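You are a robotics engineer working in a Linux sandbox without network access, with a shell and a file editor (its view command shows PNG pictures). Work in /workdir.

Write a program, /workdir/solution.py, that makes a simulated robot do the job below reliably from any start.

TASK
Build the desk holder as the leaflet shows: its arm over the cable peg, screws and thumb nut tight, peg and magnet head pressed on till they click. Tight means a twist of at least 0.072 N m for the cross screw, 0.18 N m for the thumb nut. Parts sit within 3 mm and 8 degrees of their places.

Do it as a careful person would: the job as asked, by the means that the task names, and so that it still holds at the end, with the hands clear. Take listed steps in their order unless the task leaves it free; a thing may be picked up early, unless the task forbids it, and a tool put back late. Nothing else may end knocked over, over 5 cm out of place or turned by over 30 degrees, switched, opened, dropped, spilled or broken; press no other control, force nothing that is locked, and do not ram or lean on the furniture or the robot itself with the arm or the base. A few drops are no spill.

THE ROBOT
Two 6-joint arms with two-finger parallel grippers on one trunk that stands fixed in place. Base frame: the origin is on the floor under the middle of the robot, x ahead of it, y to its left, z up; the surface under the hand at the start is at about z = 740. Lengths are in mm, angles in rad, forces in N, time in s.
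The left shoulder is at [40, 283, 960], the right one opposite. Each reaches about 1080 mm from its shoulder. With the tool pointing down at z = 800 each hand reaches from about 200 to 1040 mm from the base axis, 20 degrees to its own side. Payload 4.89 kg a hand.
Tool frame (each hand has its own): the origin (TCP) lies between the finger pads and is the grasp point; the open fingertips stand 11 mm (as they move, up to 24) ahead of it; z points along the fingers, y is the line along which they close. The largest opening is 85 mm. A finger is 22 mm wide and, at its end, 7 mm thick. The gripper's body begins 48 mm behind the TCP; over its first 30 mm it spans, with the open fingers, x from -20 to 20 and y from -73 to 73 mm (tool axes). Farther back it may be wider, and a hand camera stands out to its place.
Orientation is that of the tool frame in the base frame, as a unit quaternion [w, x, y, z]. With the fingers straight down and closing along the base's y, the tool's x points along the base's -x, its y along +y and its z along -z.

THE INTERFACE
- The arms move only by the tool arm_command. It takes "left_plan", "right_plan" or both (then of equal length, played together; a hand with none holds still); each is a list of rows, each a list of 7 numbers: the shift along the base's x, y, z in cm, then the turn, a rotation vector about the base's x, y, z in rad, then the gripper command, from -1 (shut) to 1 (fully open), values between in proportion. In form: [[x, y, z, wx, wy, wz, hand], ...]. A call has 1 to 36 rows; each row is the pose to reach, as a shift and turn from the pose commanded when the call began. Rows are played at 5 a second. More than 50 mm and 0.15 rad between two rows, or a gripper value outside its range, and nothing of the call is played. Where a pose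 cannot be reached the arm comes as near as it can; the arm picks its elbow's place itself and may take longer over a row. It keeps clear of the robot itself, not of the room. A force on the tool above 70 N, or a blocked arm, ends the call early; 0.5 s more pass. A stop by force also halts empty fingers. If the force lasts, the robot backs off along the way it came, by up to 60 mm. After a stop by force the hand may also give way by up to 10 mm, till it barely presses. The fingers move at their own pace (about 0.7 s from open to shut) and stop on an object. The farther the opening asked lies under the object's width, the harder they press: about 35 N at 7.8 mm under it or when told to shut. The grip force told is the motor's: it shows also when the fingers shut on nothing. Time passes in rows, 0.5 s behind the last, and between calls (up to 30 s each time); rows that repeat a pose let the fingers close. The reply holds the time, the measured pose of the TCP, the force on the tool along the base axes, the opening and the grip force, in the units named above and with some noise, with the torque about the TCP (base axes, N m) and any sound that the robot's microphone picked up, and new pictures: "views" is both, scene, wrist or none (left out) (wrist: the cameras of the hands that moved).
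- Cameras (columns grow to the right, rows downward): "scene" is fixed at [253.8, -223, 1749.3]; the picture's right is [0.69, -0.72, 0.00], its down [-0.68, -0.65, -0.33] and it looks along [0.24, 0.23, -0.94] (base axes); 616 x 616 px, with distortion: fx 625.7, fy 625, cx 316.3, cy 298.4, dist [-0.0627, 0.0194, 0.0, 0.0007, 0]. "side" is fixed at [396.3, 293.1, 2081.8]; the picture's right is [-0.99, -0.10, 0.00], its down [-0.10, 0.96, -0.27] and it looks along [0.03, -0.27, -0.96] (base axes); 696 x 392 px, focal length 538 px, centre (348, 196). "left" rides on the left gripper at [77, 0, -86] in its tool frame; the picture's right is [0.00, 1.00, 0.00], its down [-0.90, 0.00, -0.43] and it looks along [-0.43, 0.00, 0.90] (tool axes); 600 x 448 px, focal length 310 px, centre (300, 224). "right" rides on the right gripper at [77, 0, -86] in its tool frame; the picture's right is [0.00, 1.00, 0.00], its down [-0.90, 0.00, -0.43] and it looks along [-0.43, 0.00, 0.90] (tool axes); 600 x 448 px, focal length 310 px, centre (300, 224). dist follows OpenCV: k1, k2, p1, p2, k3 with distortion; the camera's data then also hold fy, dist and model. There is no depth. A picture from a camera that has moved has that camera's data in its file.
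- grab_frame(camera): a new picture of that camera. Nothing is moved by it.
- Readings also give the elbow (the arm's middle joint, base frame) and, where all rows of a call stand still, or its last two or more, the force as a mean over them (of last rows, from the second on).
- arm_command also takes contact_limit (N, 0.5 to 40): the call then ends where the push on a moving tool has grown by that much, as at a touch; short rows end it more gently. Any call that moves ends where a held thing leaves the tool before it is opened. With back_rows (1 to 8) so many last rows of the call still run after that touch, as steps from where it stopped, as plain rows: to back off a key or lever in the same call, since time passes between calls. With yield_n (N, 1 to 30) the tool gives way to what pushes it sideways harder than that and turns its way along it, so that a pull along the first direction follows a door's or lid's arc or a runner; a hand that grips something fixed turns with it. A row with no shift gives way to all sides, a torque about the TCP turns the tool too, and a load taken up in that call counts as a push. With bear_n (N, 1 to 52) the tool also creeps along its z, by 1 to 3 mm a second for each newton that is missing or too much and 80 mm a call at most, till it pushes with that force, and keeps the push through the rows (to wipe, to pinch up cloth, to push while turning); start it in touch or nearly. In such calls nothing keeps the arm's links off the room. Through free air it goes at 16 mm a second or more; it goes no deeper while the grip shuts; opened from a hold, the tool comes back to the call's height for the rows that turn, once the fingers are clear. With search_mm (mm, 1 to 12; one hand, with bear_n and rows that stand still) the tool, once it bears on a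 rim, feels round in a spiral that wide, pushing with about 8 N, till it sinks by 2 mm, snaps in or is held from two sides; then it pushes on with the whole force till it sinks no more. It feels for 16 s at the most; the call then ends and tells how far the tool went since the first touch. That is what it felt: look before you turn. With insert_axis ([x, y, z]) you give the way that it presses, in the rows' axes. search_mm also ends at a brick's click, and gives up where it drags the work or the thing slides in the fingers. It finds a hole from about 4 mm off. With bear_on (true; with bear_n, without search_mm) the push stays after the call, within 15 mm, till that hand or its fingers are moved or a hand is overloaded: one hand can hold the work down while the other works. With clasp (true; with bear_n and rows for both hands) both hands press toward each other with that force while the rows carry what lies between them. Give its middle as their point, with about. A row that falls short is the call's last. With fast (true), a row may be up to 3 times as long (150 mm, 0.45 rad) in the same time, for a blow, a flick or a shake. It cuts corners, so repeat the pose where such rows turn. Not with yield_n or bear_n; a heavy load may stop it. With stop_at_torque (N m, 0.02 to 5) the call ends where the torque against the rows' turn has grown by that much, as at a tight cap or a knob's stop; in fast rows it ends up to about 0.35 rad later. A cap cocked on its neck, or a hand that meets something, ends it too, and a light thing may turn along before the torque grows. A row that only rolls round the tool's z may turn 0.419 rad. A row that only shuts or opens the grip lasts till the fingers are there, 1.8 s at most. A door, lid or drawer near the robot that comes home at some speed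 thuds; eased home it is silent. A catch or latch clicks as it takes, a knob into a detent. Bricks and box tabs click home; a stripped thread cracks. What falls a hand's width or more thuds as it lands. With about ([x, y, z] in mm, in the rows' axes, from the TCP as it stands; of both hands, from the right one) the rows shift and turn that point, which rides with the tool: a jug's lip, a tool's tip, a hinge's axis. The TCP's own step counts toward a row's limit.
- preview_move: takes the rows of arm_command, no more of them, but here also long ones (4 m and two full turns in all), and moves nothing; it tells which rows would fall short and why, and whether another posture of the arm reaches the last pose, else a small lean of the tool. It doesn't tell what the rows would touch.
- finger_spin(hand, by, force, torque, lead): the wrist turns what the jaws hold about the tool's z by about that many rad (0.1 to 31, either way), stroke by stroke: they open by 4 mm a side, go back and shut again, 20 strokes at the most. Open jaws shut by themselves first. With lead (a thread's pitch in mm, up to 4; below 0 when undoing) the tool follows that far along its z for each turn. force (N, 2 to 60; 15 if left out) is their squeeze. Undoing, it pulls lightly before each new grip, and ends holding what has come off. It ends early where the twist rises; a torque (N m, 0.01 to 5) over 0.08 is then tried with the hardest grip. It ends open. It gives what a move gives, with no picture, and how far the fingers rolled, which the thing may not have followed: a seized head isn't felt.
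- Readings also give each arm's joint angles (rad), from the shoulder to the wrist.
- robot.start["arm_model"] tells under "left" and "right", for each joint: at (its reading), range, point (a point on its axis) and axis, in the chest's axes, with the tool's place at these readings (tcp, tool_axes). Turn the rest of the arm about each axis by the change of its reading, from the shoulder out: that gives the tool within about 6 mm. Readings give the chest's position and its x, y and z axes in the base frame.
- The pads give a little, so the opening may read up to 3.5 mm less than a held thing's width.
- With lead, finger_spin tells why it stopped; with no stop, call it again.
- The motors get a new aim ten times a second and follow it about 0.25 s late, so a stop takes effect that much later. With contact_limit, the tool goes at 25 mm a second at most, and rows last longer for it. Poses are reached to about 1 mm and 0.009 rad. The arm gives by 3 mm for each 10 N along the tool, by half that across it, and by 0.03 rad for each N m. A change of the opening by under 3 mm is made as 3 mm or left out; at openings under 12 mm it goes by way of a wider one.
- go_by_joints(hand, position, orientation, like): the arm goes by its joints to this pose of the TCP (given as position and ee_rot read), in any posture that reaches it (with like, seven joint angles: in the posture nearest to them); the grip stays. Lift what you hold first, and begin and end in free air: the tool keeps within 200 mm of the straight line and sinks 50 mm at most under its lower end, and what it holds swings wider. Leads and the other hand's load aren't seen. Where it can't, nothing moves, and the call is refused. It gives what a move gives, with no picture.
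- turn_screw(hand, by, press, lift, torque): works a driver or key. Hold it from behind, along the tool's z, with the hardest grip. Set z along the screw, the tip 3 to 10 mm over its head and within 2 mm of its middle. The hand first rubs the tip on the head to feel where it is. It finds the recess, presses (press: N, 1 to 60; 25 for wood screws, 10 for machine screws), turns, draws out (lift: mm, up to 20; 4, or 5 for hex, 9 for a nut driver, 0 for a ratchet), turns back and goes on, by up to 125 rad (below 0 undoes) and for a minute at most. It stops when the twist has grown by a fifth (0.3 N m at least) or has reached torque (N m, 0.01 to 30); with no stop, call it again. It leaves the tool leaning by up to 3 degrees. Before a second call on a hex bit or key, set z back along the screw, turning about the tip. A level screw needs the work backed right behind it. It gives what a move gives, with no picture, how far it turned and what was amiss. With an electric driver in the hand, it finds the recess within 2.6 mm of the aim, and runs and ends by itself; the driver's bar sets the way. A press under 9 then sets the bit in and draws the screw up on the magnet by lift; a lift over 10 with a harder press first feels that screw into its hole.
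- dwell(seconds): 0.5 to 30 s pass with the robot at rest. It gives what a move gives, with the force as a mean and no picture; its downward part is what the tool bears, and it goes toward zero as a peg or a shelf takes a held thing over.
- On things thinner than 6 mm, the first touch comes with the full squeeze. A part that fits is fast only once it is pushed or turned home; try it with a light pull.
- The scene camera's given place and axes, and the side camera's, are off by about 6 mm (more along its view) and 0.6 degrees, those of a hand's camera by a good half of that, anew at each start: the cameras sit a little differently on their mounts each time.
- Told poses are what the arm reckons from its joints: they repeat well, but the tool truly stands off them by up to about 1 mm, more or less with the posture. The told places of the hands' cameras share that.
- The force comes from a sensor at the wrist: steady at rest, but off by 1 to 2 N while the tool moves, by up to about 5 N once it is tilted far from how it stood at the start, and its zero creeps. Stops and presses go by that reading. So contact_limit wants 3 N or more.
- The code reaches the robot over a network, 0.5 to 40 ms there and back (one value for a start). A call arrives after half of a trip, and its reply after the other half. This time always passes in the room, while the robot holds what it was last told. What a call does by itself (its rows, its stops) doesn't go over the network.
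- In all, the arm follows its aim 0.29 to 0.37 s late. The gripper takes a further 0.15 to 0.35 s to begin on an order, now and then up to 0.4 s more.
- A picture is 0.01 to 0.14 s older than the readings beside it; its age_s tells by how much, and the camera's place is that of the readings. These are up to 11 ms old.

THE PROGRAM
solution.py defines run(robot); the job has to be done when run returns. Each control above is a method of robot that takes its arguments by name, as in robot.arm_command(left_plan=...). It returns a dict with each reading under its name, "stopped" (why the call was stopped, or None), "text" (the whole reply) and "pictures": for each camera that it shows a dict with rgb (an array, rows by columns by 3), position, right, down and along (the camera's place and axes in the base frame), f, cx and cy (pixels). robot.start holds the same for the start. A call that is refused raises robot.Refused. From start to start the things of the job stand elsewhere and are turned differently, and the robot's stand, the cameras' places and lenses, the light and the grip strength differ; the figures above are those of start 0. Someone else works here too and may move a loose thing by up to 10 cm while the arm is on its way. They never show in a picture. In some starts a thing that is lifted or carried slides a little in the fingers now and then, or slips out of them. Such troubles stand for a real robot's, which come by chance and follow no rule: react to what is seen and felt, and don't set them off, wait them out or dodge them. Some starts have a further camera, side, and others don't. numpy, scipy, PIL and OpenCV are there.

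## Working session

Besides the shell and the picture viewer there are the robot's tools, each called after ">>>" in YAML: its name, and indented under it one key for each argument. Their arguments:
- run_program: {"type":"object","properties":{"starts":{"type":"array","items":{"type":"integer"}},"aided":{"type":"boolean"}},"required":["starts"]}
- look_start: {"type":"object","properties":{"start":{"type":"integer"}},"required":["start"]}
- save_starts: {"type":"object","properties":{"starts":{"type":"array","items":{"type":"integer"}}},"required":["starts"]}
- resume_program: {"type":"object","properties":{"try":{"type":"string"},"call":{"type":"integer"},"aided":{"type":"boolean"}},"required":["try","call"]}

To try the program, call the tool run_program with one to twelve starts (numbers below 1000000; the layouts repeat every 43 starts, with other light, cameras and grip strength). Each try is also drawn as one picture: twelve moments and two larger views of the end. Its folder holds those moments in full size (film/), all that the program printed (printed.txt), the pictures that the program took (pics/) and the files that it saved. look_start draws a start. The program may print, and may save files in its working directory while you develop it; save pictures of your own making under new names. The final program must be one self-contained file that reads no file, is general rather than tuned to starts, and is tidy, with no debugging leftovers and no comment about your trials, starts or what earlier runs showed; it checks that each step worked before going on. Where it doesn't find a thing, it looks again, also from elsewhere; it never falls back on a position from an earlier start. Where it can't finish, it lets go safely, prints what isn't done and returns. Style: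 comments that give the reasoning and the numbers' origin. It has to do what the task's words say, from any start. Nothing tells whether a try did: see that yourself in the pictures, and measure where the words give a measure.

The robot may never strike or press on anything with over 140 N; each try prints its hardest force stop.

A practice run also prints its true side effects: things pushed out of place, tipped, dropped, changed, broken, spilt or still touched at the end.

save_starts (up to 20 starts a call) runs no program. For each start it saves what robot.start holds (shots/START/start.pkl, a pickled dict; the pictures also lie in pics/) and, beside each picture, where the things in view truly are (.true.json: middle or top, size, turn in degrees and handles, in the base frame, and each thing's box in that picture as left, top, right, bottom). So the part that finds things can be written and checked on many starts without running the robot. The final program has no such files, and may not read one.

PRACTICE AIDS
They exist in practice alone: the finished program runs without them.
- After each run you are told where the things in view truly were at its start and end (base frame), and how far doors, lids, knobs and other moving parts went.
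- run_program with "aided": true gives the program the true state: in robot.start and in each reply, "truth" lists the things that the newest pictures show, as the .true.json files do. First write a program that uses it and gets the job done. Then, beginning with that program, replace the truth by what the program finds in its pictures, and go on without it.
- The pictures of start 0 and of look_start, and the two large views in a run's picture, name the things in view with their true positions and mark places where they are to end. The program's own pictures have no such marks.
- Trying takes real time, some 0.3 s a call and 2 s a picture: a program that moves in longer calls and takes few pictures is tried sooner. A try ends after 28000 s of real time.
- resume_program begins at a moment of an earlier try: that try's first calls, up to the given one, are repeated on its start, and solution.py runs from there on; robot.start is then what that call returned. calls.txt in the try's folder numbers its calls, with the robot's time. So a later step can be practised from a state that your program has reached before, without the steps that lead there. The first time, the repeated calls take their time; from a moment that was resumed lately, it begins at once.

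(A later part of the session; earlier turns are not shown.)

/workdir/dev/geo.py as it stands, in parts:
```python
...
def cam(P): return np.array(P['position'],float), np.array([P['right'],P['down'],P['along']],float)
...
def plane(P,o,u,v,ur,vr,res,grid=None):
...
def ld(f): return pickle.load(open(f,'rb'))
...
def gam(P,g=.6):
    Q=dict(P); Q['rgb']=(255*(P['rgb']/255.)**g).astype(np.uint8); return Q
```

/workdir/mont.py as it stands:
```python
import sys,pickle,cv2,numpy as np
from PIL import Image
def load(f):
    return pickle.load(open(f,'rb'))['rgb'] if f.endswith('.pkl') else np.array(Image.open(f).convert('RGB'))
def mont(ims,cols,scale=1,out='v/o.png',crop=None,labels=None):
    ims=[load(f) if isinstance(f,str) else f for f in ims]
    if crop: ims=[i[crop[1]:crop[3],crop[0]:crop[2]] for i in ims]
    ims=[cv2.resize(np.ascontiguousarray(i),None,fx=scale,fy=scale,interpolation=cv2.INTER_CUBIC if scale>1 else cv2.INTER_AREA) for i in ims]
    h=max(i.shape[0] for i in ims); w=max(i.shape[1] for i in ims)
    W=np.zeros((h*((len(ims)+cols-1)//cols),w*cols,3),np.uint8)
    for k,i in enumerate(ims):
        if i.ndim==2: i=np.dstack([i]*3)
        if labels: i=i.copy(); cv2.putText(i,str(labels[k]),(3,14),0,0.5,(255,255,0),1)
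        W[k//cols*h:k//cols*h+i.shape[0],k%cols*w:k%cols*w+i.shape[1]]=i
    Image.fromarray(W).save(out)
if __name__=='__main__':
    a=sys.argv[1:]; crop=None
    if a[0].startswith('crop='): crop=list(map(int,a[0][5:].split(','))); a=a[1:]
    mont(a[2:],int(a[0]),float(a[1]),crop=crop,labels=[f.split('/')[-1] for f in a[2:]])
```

>>> run_program:
  starts: [4,7,9,10,18,22,25,35]
  aided: true

```text
start 4: the program ran to its end; ended at 157 s after 80 calls; force stops 0; side effects: none; picture: runs/013_start4/film.png
truly, at the start (base frame, mm): flanged column middle [668.0, 64.0, 815.0], turned 93.0 degrees; foot cover middle [377.0, -78.0, 759.0], turned -76.0 degrees; holder arm middle [610.0, -160.0, 773.0], turned -90.0 degrees; nylon washer middle [495.0, -160.0, 762.0], turned -90.0 degrees; cross screw middle [515.0, 140.0, 771.0], turned -90.0 degrees; cross screw middle [515.0, 90.0, 771.0], turned -90.0 degrees; thumb nut middle [380.0, 25.0, 759.0], turned 64.0 degrees; magnet head middle [467.0, -330.0, 761.0], turned 12.0 degrees; cable peg middle [631.0, -279.0, 764.0], turned -133.0 degrees; cross screwdriver middle [553.0, 228.0, 854.0], turned 81.0 degrees; green-sealed box middle [648.0, 435.0, 807.0], turned -90.0 degrees; red-sealed box middle [706.0, 433.0, 807.0], turned -90.0 degrees; blue-sealed box middle [764.0, 435.0, 807.0], turned -90.0 degrees; orange-sealed box middle [822.0, 433.0, 807.0], turned -90.0 degrees; weighted base middle [575.0, -30.0, 758.0], turned -90.0 degrees; ribbed foam stand middle [735.0, 435.0, 757.0], turned -90.0 degrees
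truly, at the end (base frame, mm): flanged column middle [668.0, 64.0, 815.0], turned 93.0 degrees; foot cover middle [377.0, -78.0, 759.0], turned -76.0 degrees; holder arm middle [610.0, -160.0, 773.0], turned -90.0 degrees; nylon washer middle [495.0, -160.0, 762.0], turned -90.0 degrees; cross screw middle [515.0, 140.0, 771.0], turned -90.0 degrees; cross screw middle [515.0, 90.0, 771.0], turned -90.0 degrees; thumb nut middle [380.0, 25.0, 759.0], turned 64.0 degrees; magnet head middle [467.0, -330.0, 761.0], turned 12.0 degrees; cable peg middle [631.0, -279.0, 764.0], turned -133.0 degrees
holder arm ['-26 0 -11/0', '-26 1 -11/0', '-26 0 -11/0', '-25 0 -11/0', '-25 0 -11/0', '-26 0 -10/0', '-26 0 -11/0', '-26 0 -11/0']
cross screwdriver ['0 4 -74/87', '0 4 -73/87', '0 4 -74/87', '0 3 -74/87', '0 3 -74/87', '0 3 -74/87', '0 4 -74/87', '0 4 -74/87']

start 7: the program ran to its end; ended at 119 s after 61 calls; force stops 0; side effects: none; picture: runs/013_start7/film.png
truly, at the start (base frame, mm): flanged column middle [744.0, -202.0, 815.0], turned 81.0 degrees; foot cover middle [458.0, -202.0, 759.0], turned -166.0 degrees; holder arm middle [660.0, -160.0, 773.0], turned -90.0 degrees; nylon washer middle [545.0, -160.0, 762.0], turned -90.0 degrees; cross screw middle [565.0, 140.0, 771.0], turned -90.0 degrees; cross screw middle [565.0, 90.0, 771.0], turned -90.0 degrees; thumb nut middle [446.0, -74.0, 759.0], turned -177.0 degrees; magnet head middle [631.0, -350.0, 756.0], turned -110.0 degrees; cable peg middle [508.0, -325.0, 764.0], turned -75.0 degrees; cross screwdriver middle [603.0, 229.0, 854.0], turned 81.0 degrees; weighted base middle [625.0, -30.0, 758.0], turned -90.0 degrees; desk holder pallet middle [585.0, -30.0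, 781.0], turned -90.0 degrees; desk holder leaflet middle [908.0, 46.0, 873.0], turned -85.0 degrees; green-sealed box middle [698.0, 435.0, 807.0], turned -90.0 degrees; red-sealed box middle [756.0, 433.0, 807.0], turned -90.0 degrees; blue-sealed box middle [814.0, 435.0, 807.0], turned -90.0 degrees
truly, at the end (base frame, mm): flanged column middle [744.0, -202.0, 815.0], turned 81.0 degrees; foot cover middle [458.0, -202.0, 759.0], turned -166.0 degrees; holder arm middle [660.0, -160.0, 773.0], turned -90.0 degrees; nylon washer middle [545.0, -160.0, 762.0], turned -90.0 degrees; thumb nut middle [446.0, -74.0, 759.0], turned -177.0 degrees; magnet head middle [631.0, -350.0, 756.0], turned -110.0 degrees; cable peg middle [508.0, -325.0, 764.0], turned -75.0 degrees; desk holder pallet middle [585.0, -30.0, 781.0], turned -90.0 degrees; weighted base middle [625.0, -30.0, 758.0], turned -90.0 degrees
752.0, 776.0]}, {'name': 'cross screwdriver', 'centre': [603.0, 229.0, 854.0], 'size': [204.0, 34.0, 31.0], 'yaw': 81.0, 'tilt': 87, 'foot_top_z': [751.0, 957.0], 'handles': [[603.0, 225.0, 911.0]]}, {'name': 'weighted base', 'centre': [625.0, -30.0, 758.0], 'size': [100.0, 96.0, 12.0], 'yaw': -90.0, 'tilt': 0, 'foot_top_z': [752.0, 764.0]}, {'name': 'desk holder pallet', 'centre': [585.0, -30.0, 781.0], 'size': [620.0, 320.0, 82.0], 'yaw': -90.0, 'tilt': 0, 'foot_top_z': [740.0, 822.0]}], 'pictures': {}}
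{'stopped': None, 'text': 'every row is in reach', 'every row is in reach': '', 'truth': [{'name': 'flanged column', 'centre': [744.0, -202.0, 815.0], 'size': [76.0, 24.0, 126.0], 'yaw': 81.0, 'tilt': 0, 'foot_top_z': [752.0, 878.0]}, {'name': 'foot cover', 'centre': [458.0, -202.0, 759.0], 'size': [87.0, 35.0, 14.0], 'yaw': -166.0, 'tilt': 0, 'foot_top_z': [752.0, 766.0]}, {'name': 'holder arm', 'centre': [660.0, -160.0, 773.0], 'size': [24.0, 75.0, 26.0], 'yaw': -90.0, 'tilt': 0, 'foot_top_z': [760.0, 786.0]}, {'name': 'nylon washer', 'centre': [545.0, -160.0, 762.0], 'size': [22.0, 22.0, 4.0], 'yaw': -90.0, 'tilt': 0, 'foot_top_z': [760.0, 764.0]}, {'name': 'cross screw', 'centre': [565.0, 140.0, 771.0], 'size': [9.0, 9.0, 14.0], 'yaw': -90.0, 'tilt': 0, 'foot_top_z': [764.0, 778.0]}, {'name': 'cross screw', 'centre': [565.0, 90.0, 771.0], 'size': [9.0, 9.0, 14.0], 'yaw': -90.0, 'tilt': 0, 'foot_top_z': [764.0, 778.0]}, {'name': 'thumb nut', 'centre': [446.0, -74.0, 759.0], 'size': [28.0, 28.0, 14.0], 'yaw': -177.0, 'tilt': 0, 'foot_top_z': [752.0, 766.0]}, {'name': 'magnet head', 'centre': [631.0, -350.0, 756.0], 'size': [56.0, 56.0, 18.0], 'yaw': -110.0, 'tilt': 36, 'foot_top_z': [728.0, 783.0]}, {'name': 'cable peg', 'centre': [508.0, -325.0, 764.0], 'size': [20.0, 20.0, 24.0], 'yaw': -75.0, 'tilt': 0, 'foot_top_z': [752.0, 776.0]}, {'name': 'cross screwdriver', 'centre': [603.0, 229.0, 854.0], 'size': [204.0, 34.0, 31.0], 'yaw': 81.0, 'tilt': 87, 'foot_top_z': [751.0, 957.0], 'handles': [[603.0, 225.0, 911.0]]}, {'name': 'weighted base', 'centre': [625.0, -30.0, 758.0], 'size': [100.0, 96.0, 12.0], 'yaw': -90.0, 'tilt': 0, 'foot_top_z': [752.0, 764.0]}, {'name': 'desk holder pallet', 'centre': [585.0, -30.0, 781.0], 'size': [620.0, 320.0, 82.0], 'yaw': -90.0, 'tilt':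 0, 'foot_top_z': [740.0, 822.0]}], 'pictures': {}}
cross screwdriver ['0 4 -74/86', '0 4 -74/86', '0 4 -74/86', '0 4 -74/86', '-1 4 -74/86', '-1 3 -74/86', '0 3 -75/86', '0 3 -74/86']

start 9: the program crashed; ended at 5 s after 3 calls; force stops 0; side effects: none; picture: runs/013_start9/film.png
truly, at the start (base frame, mm): flanged column middle [539.0, 219.0, 815.0], turned -106.0 degrees; foot cover middle [286.0, 209.0, 759.0], turned 69.0 degrees; holder arm middle [460.0, -110.0, 773.0], turned -90.0 degrees; nylon washer middle [345.0, -110.0, 762.0], turned -90.0 degrees; cross screw middle [365.0, 190.0, 771.0], turned -90.0 degrees; cross screw middle [365.0, 140.0, 771.0], turned -90.0 degrees; thumb nut middle [329.0, -41.0, 759.0], turned -62.0 degrees; magnet head middle [281.0, -266.0, 761.0], turned -57.0 degrees; cable peg middle [588.0, -6.0, 752.0], turned -142.0 degrees; blue-sealed box middle [614.0, 485.0, 807.0], turned -90.0 degrees; red-sealed box middle [556.0, 483.0, 807.0], turned -90.0 degrees; cross screwdriver middle [403.0, 278.0, 854.0], turned 81.0 degrees; desk holder leaflet middle [698.0, -57.0, 873.0], turned -94.0 degrees; orange-sealed box middle [672.0, 483.0, 807.0], turned -90.0 degrees; green-sealed box middle [498.0, 485.0, 807.0], turned -90.0 degrees; ribbed foam stand middle [585.0, 485.0, 757.0], turned -90.0 degrees
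truly, at the end (base frame, mm): flanged column middle [539.0, 219.0, 815.0], turned -106.0 degrees; foot cover middle [286.0, 209.0, 759.0], turned 69.0 degrees; holder arm middle [460.0, -110.0, 773.0], turned -90.0 degrees; nylon washer middle [345.0, -110.0, 762.0], turned -90.0 degrees; cross screw middle [365.0, 190.0, 771.0], turned -90.0 degrees; cross screw middle [365.0, 140.0, 771.0], turned -90.0 degrees; thumb nut middle [329.0, -41.0, 759.0], turned -62.0 degrees; magnet head middle [281.0, -266.0, 761.0], turned -57.0 degrees; cable peg middle [588.0, -6.0, 752.0], turned -142.0 degrees; green-sealed box middle [498.0, 485.0, 807.0], turned -90.0 degrees; desk holder leaflet middle [698.0, -57.0, 873.0], turned -94.0 degrees; red-sealed box middle [556.0, 483.0, 807.0], turned -90.0 degrees; export carton back bottom flap middle [496.0, 735.0, 751.0], turned to 0.0 degrees (shut 90.0, open 0.0); export carton right bottom flap middle [500.0, 705.0, 744.0], turned to -0.0 degrees (shut 90.0, open 0.0); blue-sealed box middle [614.0, 485.0, 807.0], turned -90.0 degrees; cross screwdriver middle [403.0, 278.0, 854.0], turned 81.0 degrees
truly, parts that move: export carton back bottom flap turns from 90 (shut) to 0 (open) degrees: 0 at the start, 0 to 0 on the way, 0 at the end; export carton right bottom flap turns from 90 (shut) to 0 (open) degrees: -0 at the start, -0 to -0 on the way, -0 at the end
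Traceback (most recent call last):
  File "solution.py", line 75, in run
    O=np.array(T['weighted base']['centre'])-[40,0,6]; pickle.dump(O,open('O.pk','wb'))
               ~^^^^^^^^^^^^^^^^^
KeyError: 'weighted base'

start 10: the program ran to its end; ended at 155 s after 80 calls; force stops 0; side effects: none; picture: runs/013_start10/film.png
truly, at the start (base frame, mm): flanged column middle [588.0, 226.0, 815.0], turned 82.0 degrees; foot cover middle [286.0, 190.0, 759.0], turned 124.0 degrees; holder arm middle [510.0, -60.0, 773.0], turned -90.0 degrees; nylon washer middle [395.0, -60.0, 762.0], turned -90.0 degrees; thumb nut middle [460.0, -248.0, 753.0], turned 54.0 degrees; magnet head middle [365.0, -6.0, 761.0], turned 1.0 degrees; cable peg middle [287.0, -70.0, 764.0], turned -130.0 degrees; blue-sealed box middle [664.0, 535.0, 807.0], turned -90.0 degrees; red-sealed box middle [606.0, 533.0, 807.0], turned -90.0 degrees; cross screwdriver middle [453.0, 328.0, 854.0], turned 81.0 degrees; orange-sealed box middle [722.0, 533.0, 807.0], turned -90.0 degrees; desk holder leaflet middle [740.0, 208.0, 873.0], turned -91.0 degrees; green-sealed box middle [548.0, 535.0, 807.0], turned -90.0 degrees; ribbed foam stand middle [635.0, 535.0, 757.0], turned -90.0 degrees; weighted base middle [475.0, 70.0, 758.0], turned -90.0 degrees; desk holder pallet middle [435.0, 70.0, 781.0], turned -90.0 degrees
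truly, at the end (base frame, mm): flanged column middle [588.0, 226.0, 815.0], turned 82.0 degrees; foot cover middle [286.0, 190.0, 759.0], turned 124.0 degrees; holder arm middle [509.0, -54.0, 773.0], turned -90.0 degrees; nylon washer middle [395.0, -60.0, 762.0], turned -90.0 degrees; cross screw middle [415.0, 240.0, 771.0], turned -90.0 degrees; cross screw middle [415.0, 190.0, 771.0], turned -90.0 degrees; thumb nut middle [460.0, -248.0, 753.0], turned 54.0 degrees; magnet head middle [365.0, -6.0, 761.0], turned 1.0 degrees; cable peg middle [287.0, -70.0, 764.0], turned -130.0 degrees; green-sealed box middle [548.0, 535.0, 807.0], turned -90.0 degrees; red-sealed box middle [606.0, 533.0, 807.0], turned -90.0 degrees; cross screwdriver middle [453.0, 329.0, 854.0], turned 81.0 degrees; blue-sealed box middle [664.0, 535.0, 807.0], turned -90.0 degrees; export carton right bottom flap middle [550.0, 755.0, 744.0], turned to -0.0 degrees (shut 90.0, open 0.0); export carton back bottom flap middle [546.0, 785.0, 751.0], turned to 0.0 degrees (shut 90.0, open 0.0)
truly, parts that move: export carton right bottom flap turns from 90 (shut) to 0 (open) degrees: -0 at the start, -0 to -0 on the way, -0 at the end; export carton back bottom flap turns from 90 (shut) to 0 (open) degrees: 0 at the start, 0 to 0 on the way, 0 at the end
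holder arm ['-28 1 -12/1', '-27 1 -12/1', '-27 0 -12/1', '-27 0 -12/1', '-27 0 -12/1', '-27 0 -12/1', '-28 0 -12/1', '-28 0 -12/1']
cross screwdriver ['0 4 -73/87', '0 4 -73/87', '0 4 -73/87', '0 4 -74/87', '0 4 -73/87', '0 4 -73/87', '0 4 -74/87', '0 4 -73/87']

start 18: the program ran to its end; ended at 160 s after 80 calls; force stops 0; side effects: none; picture: runs/013_start18/film.png
truly, at the start (base frame, mm): flanged column middle [403.0, 68.0, 815.0], turned 92.0 degrees; foot cover middle [431.0, 213.0, 759.0], turned -105.0 degrees; holder arm middle [610.0, -110.0, 773.0], turned -90.0 degrees; nylon washer middle [495.0, -110.0, 762.0], turned -90.0 degrees; cross screw middle [515.0, 190.0, 771.0], turned -90.0 degrees; cross screw middle [515.0, 140.0, 771.0], turned -90.0 degrees; thumb nut middle [687.0, -85.0, 759.0], turned 134.0 degrees; magnet head middle [542.0, -296.0, 759.0], turned 47.0 degrees; cable peg middle [384.0, -136.0, 764.0], turned 39.0 degrees; cross screwdriver middle [553.0, 278.0, 854.0], turned 81.0 degrees; green-sealed box middle [648.0, 485.0, 807.0], turned -90.0 degrees; weighted base middle [575.0, 20.0, 758.0], turned -90.0 degrees; red-sealed box middle [706.0, 483.0, 807.0], turned -90.0 degrees; desk holder pallet middle [535.0, 20.0, 781.0], turned -90.0 degrees; blue-sealed box middle [764.0, 485.0, 807.0], turned -90.0 degrees; desk holder leaflet middle [865.0, 11.0, 873.0], turned -95.0 degrees
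truly, at the end (base frame, mm): flanged column middle [403.0, 68.0, 815.0], turned 92.0 degrees; foot cover middle [431.0, 213.0, 759.0], turned -105.0 degrees; holder arm middle [610.0, -110.0, 773.0], turned -90.0 degrees; nylon washer middle [495.0, -110.0, 762.0], turned -90.0 degrees; cross screw middle [515.0, 190.0, 771.0], turned -90.0 degrees; cross screw middle [515.0, 140.0, 771.0], turned -90.0 degrees; thumb nut middle [687.0, -85.0, 759.0], turned 134.0 degrees; magnet head middle [542.0, -296.0, 759.0], turned 47.0 degrees; cable peg middle [384.0, -136.0, 764.0], turned 39.0 degrees
holder arm ['-26 0 -11/0', '-26 0 -11/0', '-26 0 -11/0', '-26 0 -11/0', '-26 0 -11/0', '-26 0 -11/0', '-26 0 -11/0', '-26 0 -11/0']
cross screwdriver ['0 3 -74/87', '0 3 -74/87', '0 4 -74/87', '1 4 -74/87', '1 4 -74/87', '0 4 -74/87', '0 4 -73/87', '1 3 -74/87']

start 22: the program ran to its end; ended at 152 s after 80 calls; force stops 0; side effects: none; picture: runs/013_start22/film.png
truly, at the start (base frame, mm): flanged column middle [414.0, 334.0, 815.0], turned 83.0 degrees; foot cover middle [337.0, 328.0, 759.0], turned -131.0 degrees; holder arm middle [560.0, -10.0, 773.0], turned -90.0 degrees; nylon washer middle [445.0, -10.0, 762.0], turned -90.0 degrees; cross screw middle [465.0, 290.0, 771.0], turned -90.0 degrees; cross screw middle [465.0, 240.0, 771.0], turned -90.0 degrees; thumb nut middle [430.0, 107.0, 759.0], turned -12.0 degrees; magnet head middle [610.0, -128.0, 761.0], turned 132.0 degrees; cable peg middle [691.0, -56.0, 752.0], turned -40.0 degrees; cross screwdriver middle [503.0, 379.0, 854.0], turned 81.0 degrees; green-sealed box middle [598.0, 585.0, 807.0], turned -90.0 degrees; red-sealed box middle [656.0, 583.0,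 807.0], turned -90.0 degrees; blue-sealed box middle [714.0, 585.0, 807.0], turned -90.0 degrees; ribbed foam stand middle [685.0, 585.0, 757.0], turned -90.0 degrees; orange-sealed box middle [772.0, 583.0, 807.0], turned -90.0 degrees; weighted base middle [525.0, 120.0, 758.0], turned -90.0 degrees
truly, at the end (base frame, mm): flanged column middle [414.0, 334.0, 815.0], turned 83.0 degrees; foot cover middle [337.0, 328.0, 759.0], turned -131.0 degrees; holder arm middle [560.0, -9.0, 773.0], turned -90.0 degrees; nylon washer middle [445.0, -10.0, 762.0], turned -90.0 degrees; cross screw middle [465.0, 290.0, 771.0], turned -90.0 degrees; cross screw middle [465.0, 240.0, 771.0], turned -90.0 degrees; thumb nut middle [430.0, 107.0, 759.0], turned -12.0 degrees; magnet head middle [610.0, -128.0, 761.0], turned 132.0 degrees; cable peg middle [691.0, -56.0, 752.0], turned -40.0 degrees; green-sealed box middle [598.0, 585.0, 807.0], turned -90.0 degrees; cross screwdriver middle [506.0, 378.0, 854.0], turned 108.0 degrees; red-sealed box middle [656.0, 583.0, 807.0], turned -90.0 degrees
holder arm ['-27 -1 -13/0', '-26 0 -13/0', '-27 -1 -13/0', '-27 -1 -13/0', '-27 0 -13/0', '-27 0 -14/0', '-27 0 -12/0', '-27 -1 -13/0']
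cross screwdriver ['0 4 -74/87', '0 4 -74/87', '0 4 -73/87', '0 4 -74/87', '0 4 -74/87', '0 4 -74/87', '0 4 -74/87', '0 4 -74/87']

start 25: the program ran to its end; ended at 112 s after 61 calls; force stops 0; side effects: none; picture: runs/013_start25/film.png
truly, at the start (base frame, mm): flanged column middle [529.0, 245.0, 815.0], turned -29.0 degrees; foot cover middle [350.0, 247.0, 759.0], turned 108.0 degrees; holder arm middle [510.0, -110.0, 773.0], turned -90.0 degrees; nylon washer middle [395.0, -110.0, 762.0], turned -90.0 degrees; cross screw middle [415.0, 190.0, 771.0], turned -90.0 degrees; cross screw middle [415.0, 140.0, 771.0], turned -90.0 degrees; thumb nut middle [607.0, -35.0, 753.0], turned -89.0 degrees; magnet head middle [581.0, -260.0, 761.0], turned 2.0 degrees; cable peg middle [382.0, 39.0, 764.0], turned -45.0 degrees; cross screwdriver middle [453.0, 278.0, 854.0], turned 81.0 degrees; green-sealed box middle [548.0, 485.0, 807.0], turned -90.0 degrees; red-sealed box middle [606.0, 483.0, 807.0], turned -90.0 degrees; blue-sealed box middle [664.0, 485.0, 807.0], turned -90.0 degrees; orange-sealed box middle [722.0, 483.0, 807.0], turned -90.0 degrees; ribbed foam stand middle [635.0, 485.0, 757.0], turned -90.0 degrees; weighted base middle [475.0, 20.0, 758.0], turned -90.0 degrees
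truly, at the end (base frame, mm): flanged column middle [529.0, 245.0, 815.0], turned -29.0 degrees; foot cover middle [350.0, 247.0, 759.0], turned 108.0 degrees; holder arm middle [510.0, -113.0, 773.0], turned -93.0 degrees; nylon washer middle [395.0, -110.0, 762.0], turned -90.0 degrees; cross screw middle [415.0, 190.0, 771.0], turned -90.0 degrees; cross screw middle [415.0, 140.0, 771.0], turned -90.0 degrees; thumb nut middle [607.0, -35.0, 753.0], turned -89.0 degrees; magnet head middle [581.0, -260.0, 761.0], turned 2.0 degrees; cable peg middle [382.0, 39.0, 764.0], turned -45.0 degrees; green-sealed box middle [548.0, 485.0, 807.0], turned -90.0 degrees; red-sealed box middle [606.0, 483.0, 807.0], turned -90.0 degrees; export carton back bottom flap middle [546.0, 735.0, 751.0], turned to 0.0 degrees (shut 90.0, open 0.0); export carton right bottom flap middle [550.0, 705.0, 744.0], turned to -0.0 degrees (shut 90.0, open 0.0)
truly, parts that move: export carton back bottom flap turns from 90 (shut) to 0 (open) degrees: 0 at the start, 0 to 0 on the way, 0 at the end; export carton right bottom flap turns from 90 (shut) to 0 (open) degrees: -0 at the start, -0 to -0 on the way, -0 at the end
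holder arm ['-25 -3 -327/0']
 t 39.2 p [ 534.7 -110.3 1100.3] F [-0.4  0.7 -0.8] T [-0.1  -0.02 -0.01] w 0.0 []
cross screwdriver ['1 4 -74/87', '1 4 -74/87', '1 3 -74/87', '1 3 -73/87', '1 3 -74/87', '0 4 -74/87', '1 4 -73/87', '0 4 -73/87']

start 35: the program ran to its end; ended at 155 s after 80 calls; force stops 0; side effects: none; picture: runs/013_start35/film.png
truly, at the start (base frame, mm): flanged column middle [546.0, 254.0, 815.0], turned 95.0 degrees; foot cover middle [303.0, 195.0, 759.0], turned -118.0 degrees; holder arm middle [510.0, -60.0, 773.0], turned -90.0 degrees; nylon washer middle [395.0, -60.0, 762.0], turned -90.0 degrees; cross screw middle [415.0, 240.0, 771.0], turned -90.0 degrees; cross screw middle [415.0, 190.0, 771.0], turned -90.0 degrees; thumb nut middle [362.0, 94.0, 759.0], turned -9.0 degrees; magnet head middle [460.0, -140.0, 761.0], turned 103.0 degrees; cable peg middle [253.0, 99.0, 750.0], turned 90.0 degrees; cross screwdriver middle [453.0, 329.0, 854.0], turned 81.0 degrees; green-sealed box middle [548.0, 535.0, 807.0], turned -90.0 degrees; red-sealed box middle [606.0, 533.0, 807.0], turned -90.0 degrees; blue-sealed box middle [664.0, 535.0, 807.0], turned -90.0 degrees; orange-sealed box middle [722.0, 533.0, 807.0], turned -90.0 degrees; ribbed foam stand middle [635.0, 535.0, 757.0], turned -90.0 degrees; desk holder leaflet middle [726.0, 128.0, 873.0], turned -91.0 degrees
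truly, at the end (base frame, mm): flanged column middle [546.0, 254.0, 815.0], turned 95.0 degrees; foot cover middle [303.0, 195.0, 759.0], turned -118.0 degrees; holder arm middle [510.0, -54.0, 773.0], turned -90.0 degrees; nylon washer middle [395.0, -60.0, 762.0], turned -90.0 degrees; cross screw middle [415.0, 240.0, 771.0], turned -90.0 degrees; cross screw middle [415.0, 190.0, 771.0], turned -90.0 degrees; thumb nut middle [362.0, 94.0, 759.0], turned -9.0 degrees; magnet head middle [460.0, -140.0, 761.0], turned 103.0 degrees; cable peg middle [253.0, 99.0, 750.0], turned 90.0 degrees; green-sealed box middle [548.0, 535.0, 807.0], turned -90.0 degrees; red-sealed box middle [606.0, 533.0, 807.0], turned -90.0 degrees; cross screwdriver middle [453.0, 329.0, 854.0], turned 77.0 degrees; blue-sealed box middle [664.0, 535.0, 807.0], turned -90.0 degrees; export carton right bottom flap middle [550.0, 755.0, 744.0], turned to -0.0 degrees (shut 90.0, open 0.0); export carton back bottom flap middle [546.0, 785.0, 751.0], turned to 0.0 degrees (shut 90.0, open 0.0)
truly, parts that move: export carton right bottom flap turns from 90 (shut) to 0 (open) degrees: -0 at the start, -0 to -0 on the way, -0 at the end; export carton back bottom flap turns from 90 (shut) to 0 (open) degrees: 0 at the start, 0 to 0 on the way, 0 at the end
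holder arm ['-27 0 -11/0', '-27 0 -12/0', '-27 0 -12/0', '-27 0 -12/0', '-27 0 -12/0', '-28 0 -11/0', '-28 0 -12/0', '-27 0 -11/0']
cross screwdriver ['0 4 -73/87', '0 4 -74/87', '0 4 -74/87', '0 4 -73/87', '1 4 -73/87', '0 4 -73/87', '0 4 -73/87', '0 4 -73/87']
```

```bash
cd /workdir && head -c 900 runs/013_start7/printed.txt; echo; sed -n 18,50p runs/013_start10/calls.txt | cut -c1-200; python3 mont.py 3 1 runs/013_start7/{shelf0,shelf1,grip_side,grip_front,over}.pkl runs/013_start25/shelf0.pkl
```

```text
{'stopped': None, 'text': 'right hand would fall short: row 2, 3 (row 2: joint 3 at its end (1 is at the shoulder); short by 352.0 mm and 0.0 rad; another posture of the arm reaches the last pose)', 'right hand would fall short': 'row 2, 3 (row 2: joint 3 at its end (1 is at the shoulder); short by 352.0 mm and 0.0 rad; another posture of the arm reaches the last pose)', 'truth': [{'name': 'flanged column', 'centre': [744.0, -202.0, 815.0], 'size': [76.0, 24.0, 126.0], 'yaw': 81.0, 'tilt': 0, 'foot_top_z': [752.0, 878.0]}, {'name': 'foot cover', 'centre': [458.0, -202.0, 759.0], 'size': [87.0, 35.0, 14.0], 'yaw': -166.0, 'tilt': 0, 'foot_top_z': [752.0, 766.0]}, {'name': 'holder arm', 'centre': [660.0, -160.0, 773.0], 'size': [24.0, 75.0, 26.0], 'yaw': -90.0, 'tilt': 0, 'foot_top_z': [760.0, 786.0]}, {'name': 'nylon washer', 'centre': [545.0, -160.0, 762.0], 'size': [22.0, 22.0, 4.0], 'y
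18 30.9 s arm_command
19 33.2 s arm_command
20 34.5 s arm_command
21 36.4 s arm_command
22 37.8 s arm_command
23 40.1 s arm_command
24 40.1 s grab_frame
25 44.0 s arm_command
26 44.0 s grab_frame
27 47.9 s arm_command
28 47.9 s grab_frame
29 51.8 s arm_command
30 51.8 s grab_frame
31 55.7 s arm_command
32 55.7 s grab_frame
33 59.6 s arm_command
34 59.6 s grab_frame
35 63.5 s arm_command
36 63.5 s grab_frame
37 67.4 s arm_command
38 67.5 s grab_frame
39 71.3 s arm_command
40 73.4 s arm_command
41 78.1 s arm_command
42 79.8 s arm_command
43 82.0 s arm_command
44 85.7 s arm_command
45 88.8 s arm_command
46 88.8 s grab_frame
47 92.1 s arm_command
48 92.1 s grab_frame
49 95.4 s arm_command
50 95.4 s grab_frame
```

View /workdir/v/o.png

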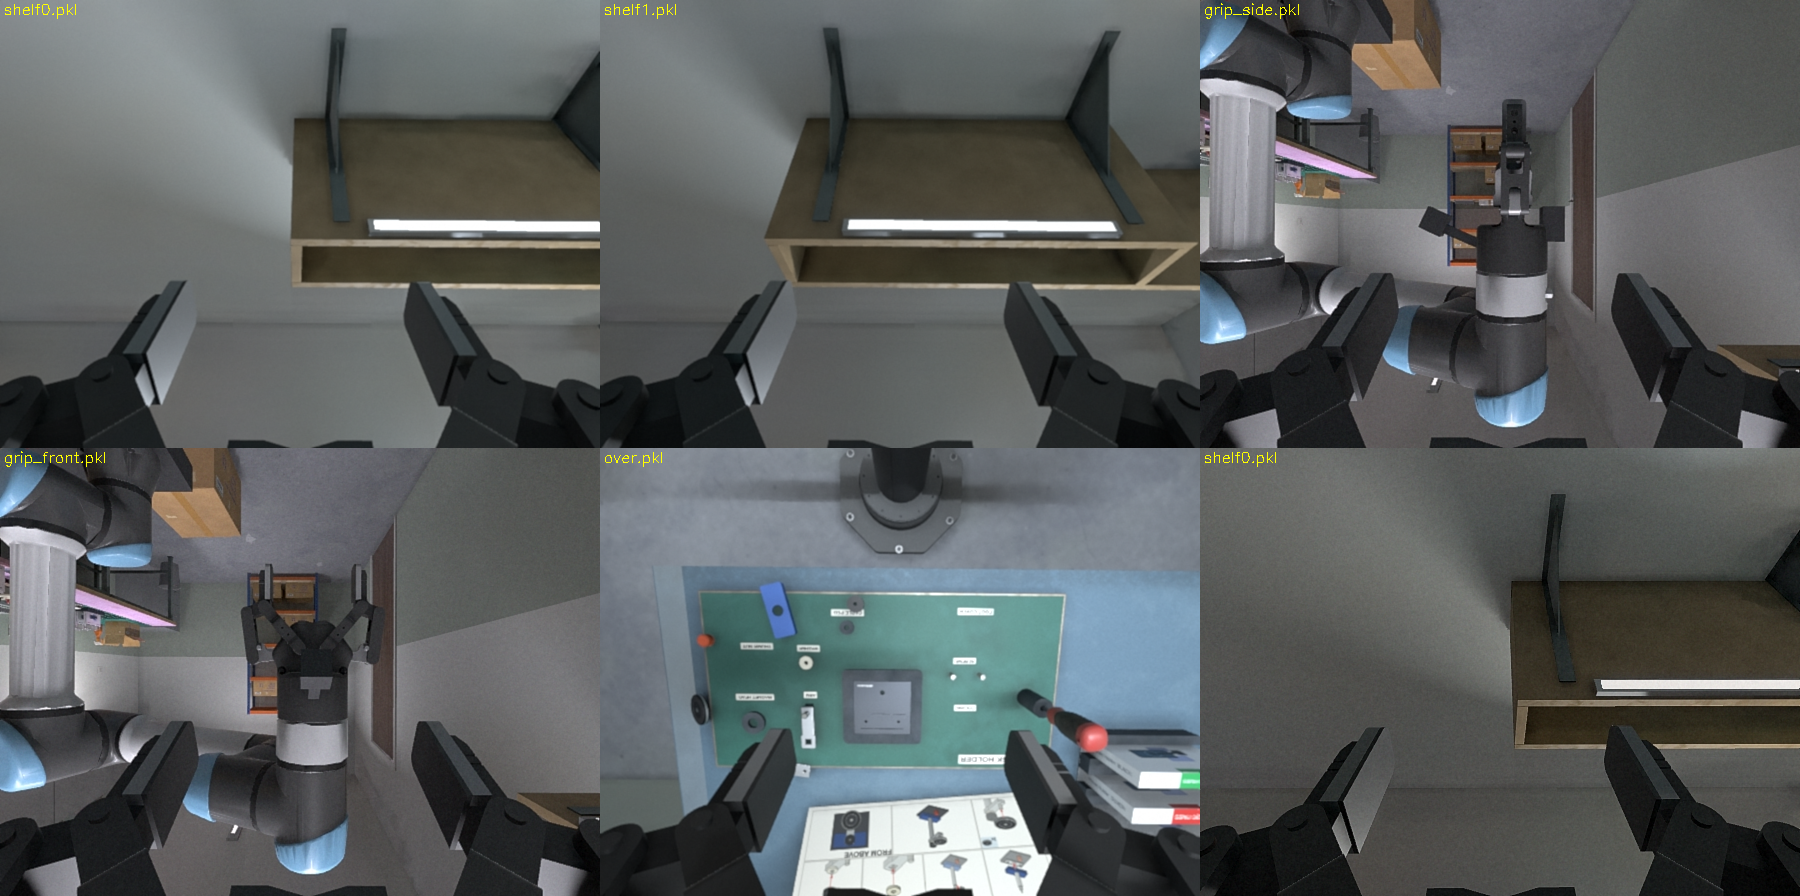

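```bash
cd /workdir && python3 mont.py crop=130,100,370,300 7 1.1 runs/013_start{4,7,10,18,22,25,35}/shelf0.pkl runs/013_start{4,7,10,18,22,25,35}/shelf1.pkl && cp v/o.png v/o1.png && cat > /tmp/a.py <<'EOF'
import sys; sys.path[:0]=['dev','.']
from geo import *; from mont import *
ims=[]
for n,ax in (('grip_side',0),('grip_front',1)):
    P=gam(ld(f'runs/013_start7/{n}.pkl'),.7); p,R=ld(f'runs/013_start7/{n}.pk')
    ims.append(plane(P,p,R[:,ax],R[:,2],(-160,180),(-340,40),.45,grid=20))
mont(ims,2)
EOF
python3 /tmp/a.py; python3 -c "
import pickle,numpy as np
d=pickle.load(open('shots/7/start.pkl','rb')); print(d['arm_model'])"
```

```text
{'left': {'at': [0.25028, 0.26093, 0.00017, 1.49819, 1.75894, 1.57027, 0.2508], 'range': [[-2.96706, 2.96706], [-1.65806, 1.95477], [0.0, 0.0], [0.03491, 2.86234], [-1.15192, 4.76475], [-2.96706, 2.96706], [-3.05433, 3.05433]], 'point': [[60.0, 420.0, 0.0], [25.8, 286.3, 0.0], [25.8, 286.3, 0.0], [164.5, 386.1, 410.6], [537.6, 290.7, 337.2], [506.1, 167.7, 337.2], [603.0, 142.9, 237.2]], 'axis': [[0.0, 0.0, -1.0], [0.2476, 0.9689, 0.0], [0.0, 0.0, 0.0], [0.2476, 0.9689, 0.0], [-0.2476, -0.9689, 0.0], [0.9689, -0.2476, -0.0002], [0.0003, 0.0005, 1.0]], 'slides': [False, False, False, False, False, False, False], 'tcp': [602.9, 142.8, 95.1], 'tool_axes': [[-1.0, -0.0006, 0.0003], [-0.0006, 1.0, -0.0005], [-0.0003, -0.0005, -1.0]]}, 'right': {'at': [-0.19775, -0.16511, 0.0, 1.95599, 1.79001, 1.57027, -0.19722], 'range': [[-2.96706, 2.96706], [-1.65806, 1.95477], [0.0, 0.0], [0.03491, 2.86234], [-1.15192, 4.76475], [-2.96706, 2.96706], [-3.05433, 3.05433]], 'point': [[60.0, -420.0, 0.0], [87.1, -284.7, 0.0], [87.1, -284.7, 0.0], [-7.1, -399.4, 419.2], [368.0, -474.6, 333.6], [392.9, -350.0, 333.6], [490.9, -369.6, 233.5]], 'axis': [[0.0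, 0.0, 1.0], [0.1964, 0.9805, 0.0], [0.0, 0.0, 0.0], [0.1964, 0.9805, 0.0], [-0.1964, -0.9805, 0.0], [-0.9805, 0.1964, 0.001], [-0.0009, 0.0007, -1.0]], 'slides': [False, False, False, False, False, False, False], 'tcp': [490.8, -369.5, 91.5], 'tool_axes': [[-1.0, 0.0006, 0.0009], [0.0006, 1.0, 0.0007], [-0.0009, 0.0007, -1.0]]}}
```

View /workdir/v/o1.png

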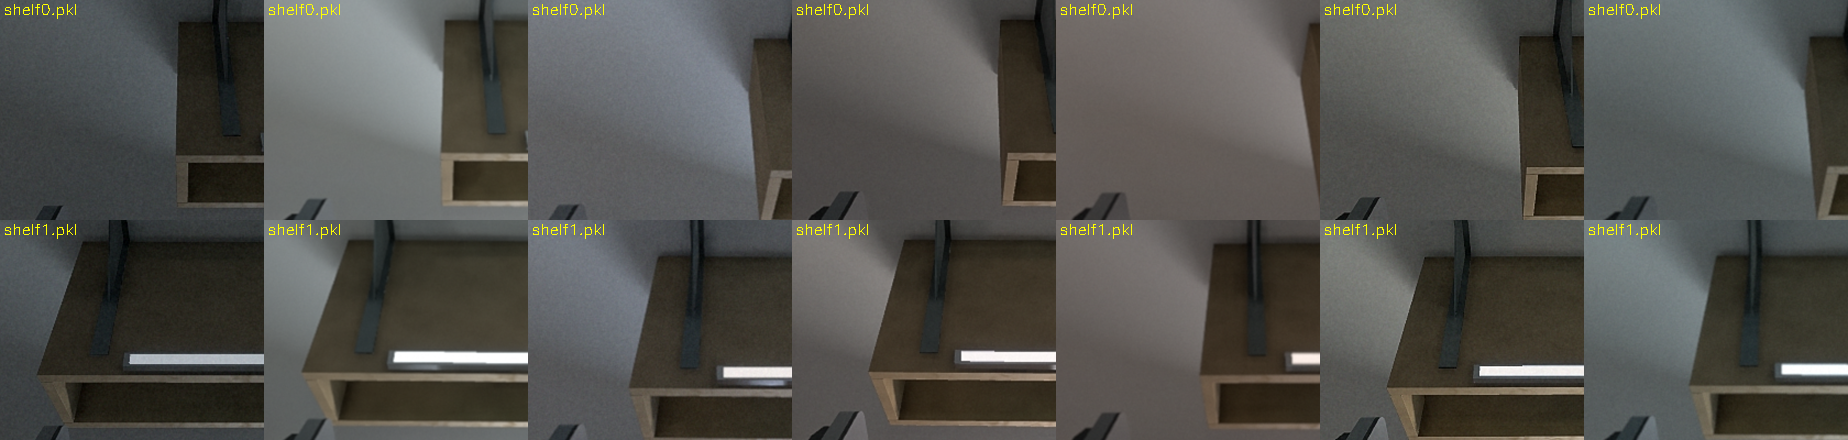

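View /workdir/v/o.png

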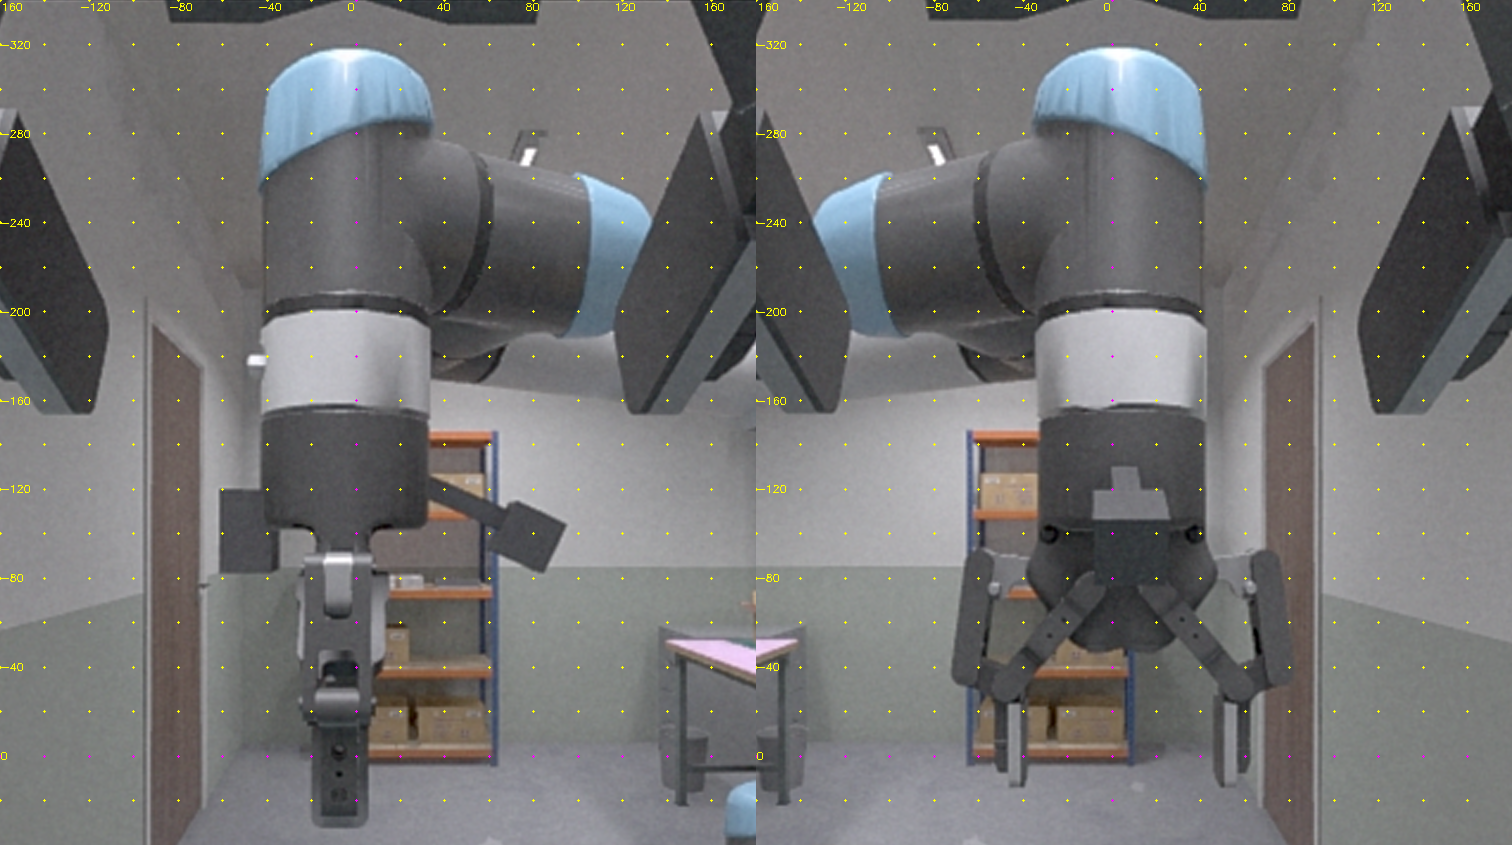

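```bash
cd /workdir && cat > /tmp/a.py <<'EOF'
import sys; sys.path[:0]=['dev','.']
from geo import *
def tri(s,a,b):
    A=np.zeros((3,3));B=np.zeros(3)
    for k,uv in enumerate((a,b)):
        P=ld(f'runs/013_start{s}/shelf{k}.pkl'); c,M=cam(P); d=np.array([(uv[0]-300)/P['f'],(uv[1]-224)/P['f'],1])@M; d/=np.linalg.norm(d)
        Q=np.eye(3)-np.outer(d,d); A+=Q; B+=Q@c
    return (np.linalg.solve(A,B)-ld(f'runs/013_start{s}/O.pk')).round(), P['tp']
f=lambda i,x,y:((x-264*i)/1.1+130,(y%220)/1.1+100)
print(tri(4,f(0,177,155),f(0,39,375)),tri(7,f(1,442,152),f(1,303,371)),tri(18,f(3,1007,153),f(3,869,371)),tri(25,f(5,1526,167),f(5,1388,387)))
print(tri(7,f(1,445,20),f(1,348,240)))
for s in (10,35,4):
  for k in (0,7): P=ld(f'runs/013_start{s}/carry_right_{k}.pkl'); print(s,P['tp'],P['width'])
EOF
python3 /tmp/a.py; python3 mont.py crop=150,200,450,448 4 1.5 runs/013_start10/carry_right_{0,7}.pkl runs/013_start4/carry_right_{0,7}.pkl runs/013_start35/carry_right_{0,7}.pkl runs/013_start25/carry_right_0.pkl runs/013_start10/carry_left_0.pkl
```

```text
(array([ 266., -334.,  740.]), array([ 554.8, -150.2, 1200.2])) (array([ 268., -333.,  735.]), array([ 604.9, -149.9, 1199.8])) (array([ 270., -331.,  737.]), array([ 554.8, -149.5, 1199.8])) (array([ 268., -336.,  739.]), array([ 456.4, -141.9, 1199.7]))
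(array([ 604., -332.,  732.]), array([ 604.9, -149.9, 1199.8]))
10 [ 536.8  -53.6 1101. ] 23.9
10 [ 536.9  -53.2 1100.8] 23.9
35 [ 537.   -53.9 1101.4] 24.1
35 [ 537.   -53.8 1101.4] 24.1
4 [ 634.9 -160.4 1099.9] 24.0
4 [ 635.  -160.3 1099.8] 24.0
```

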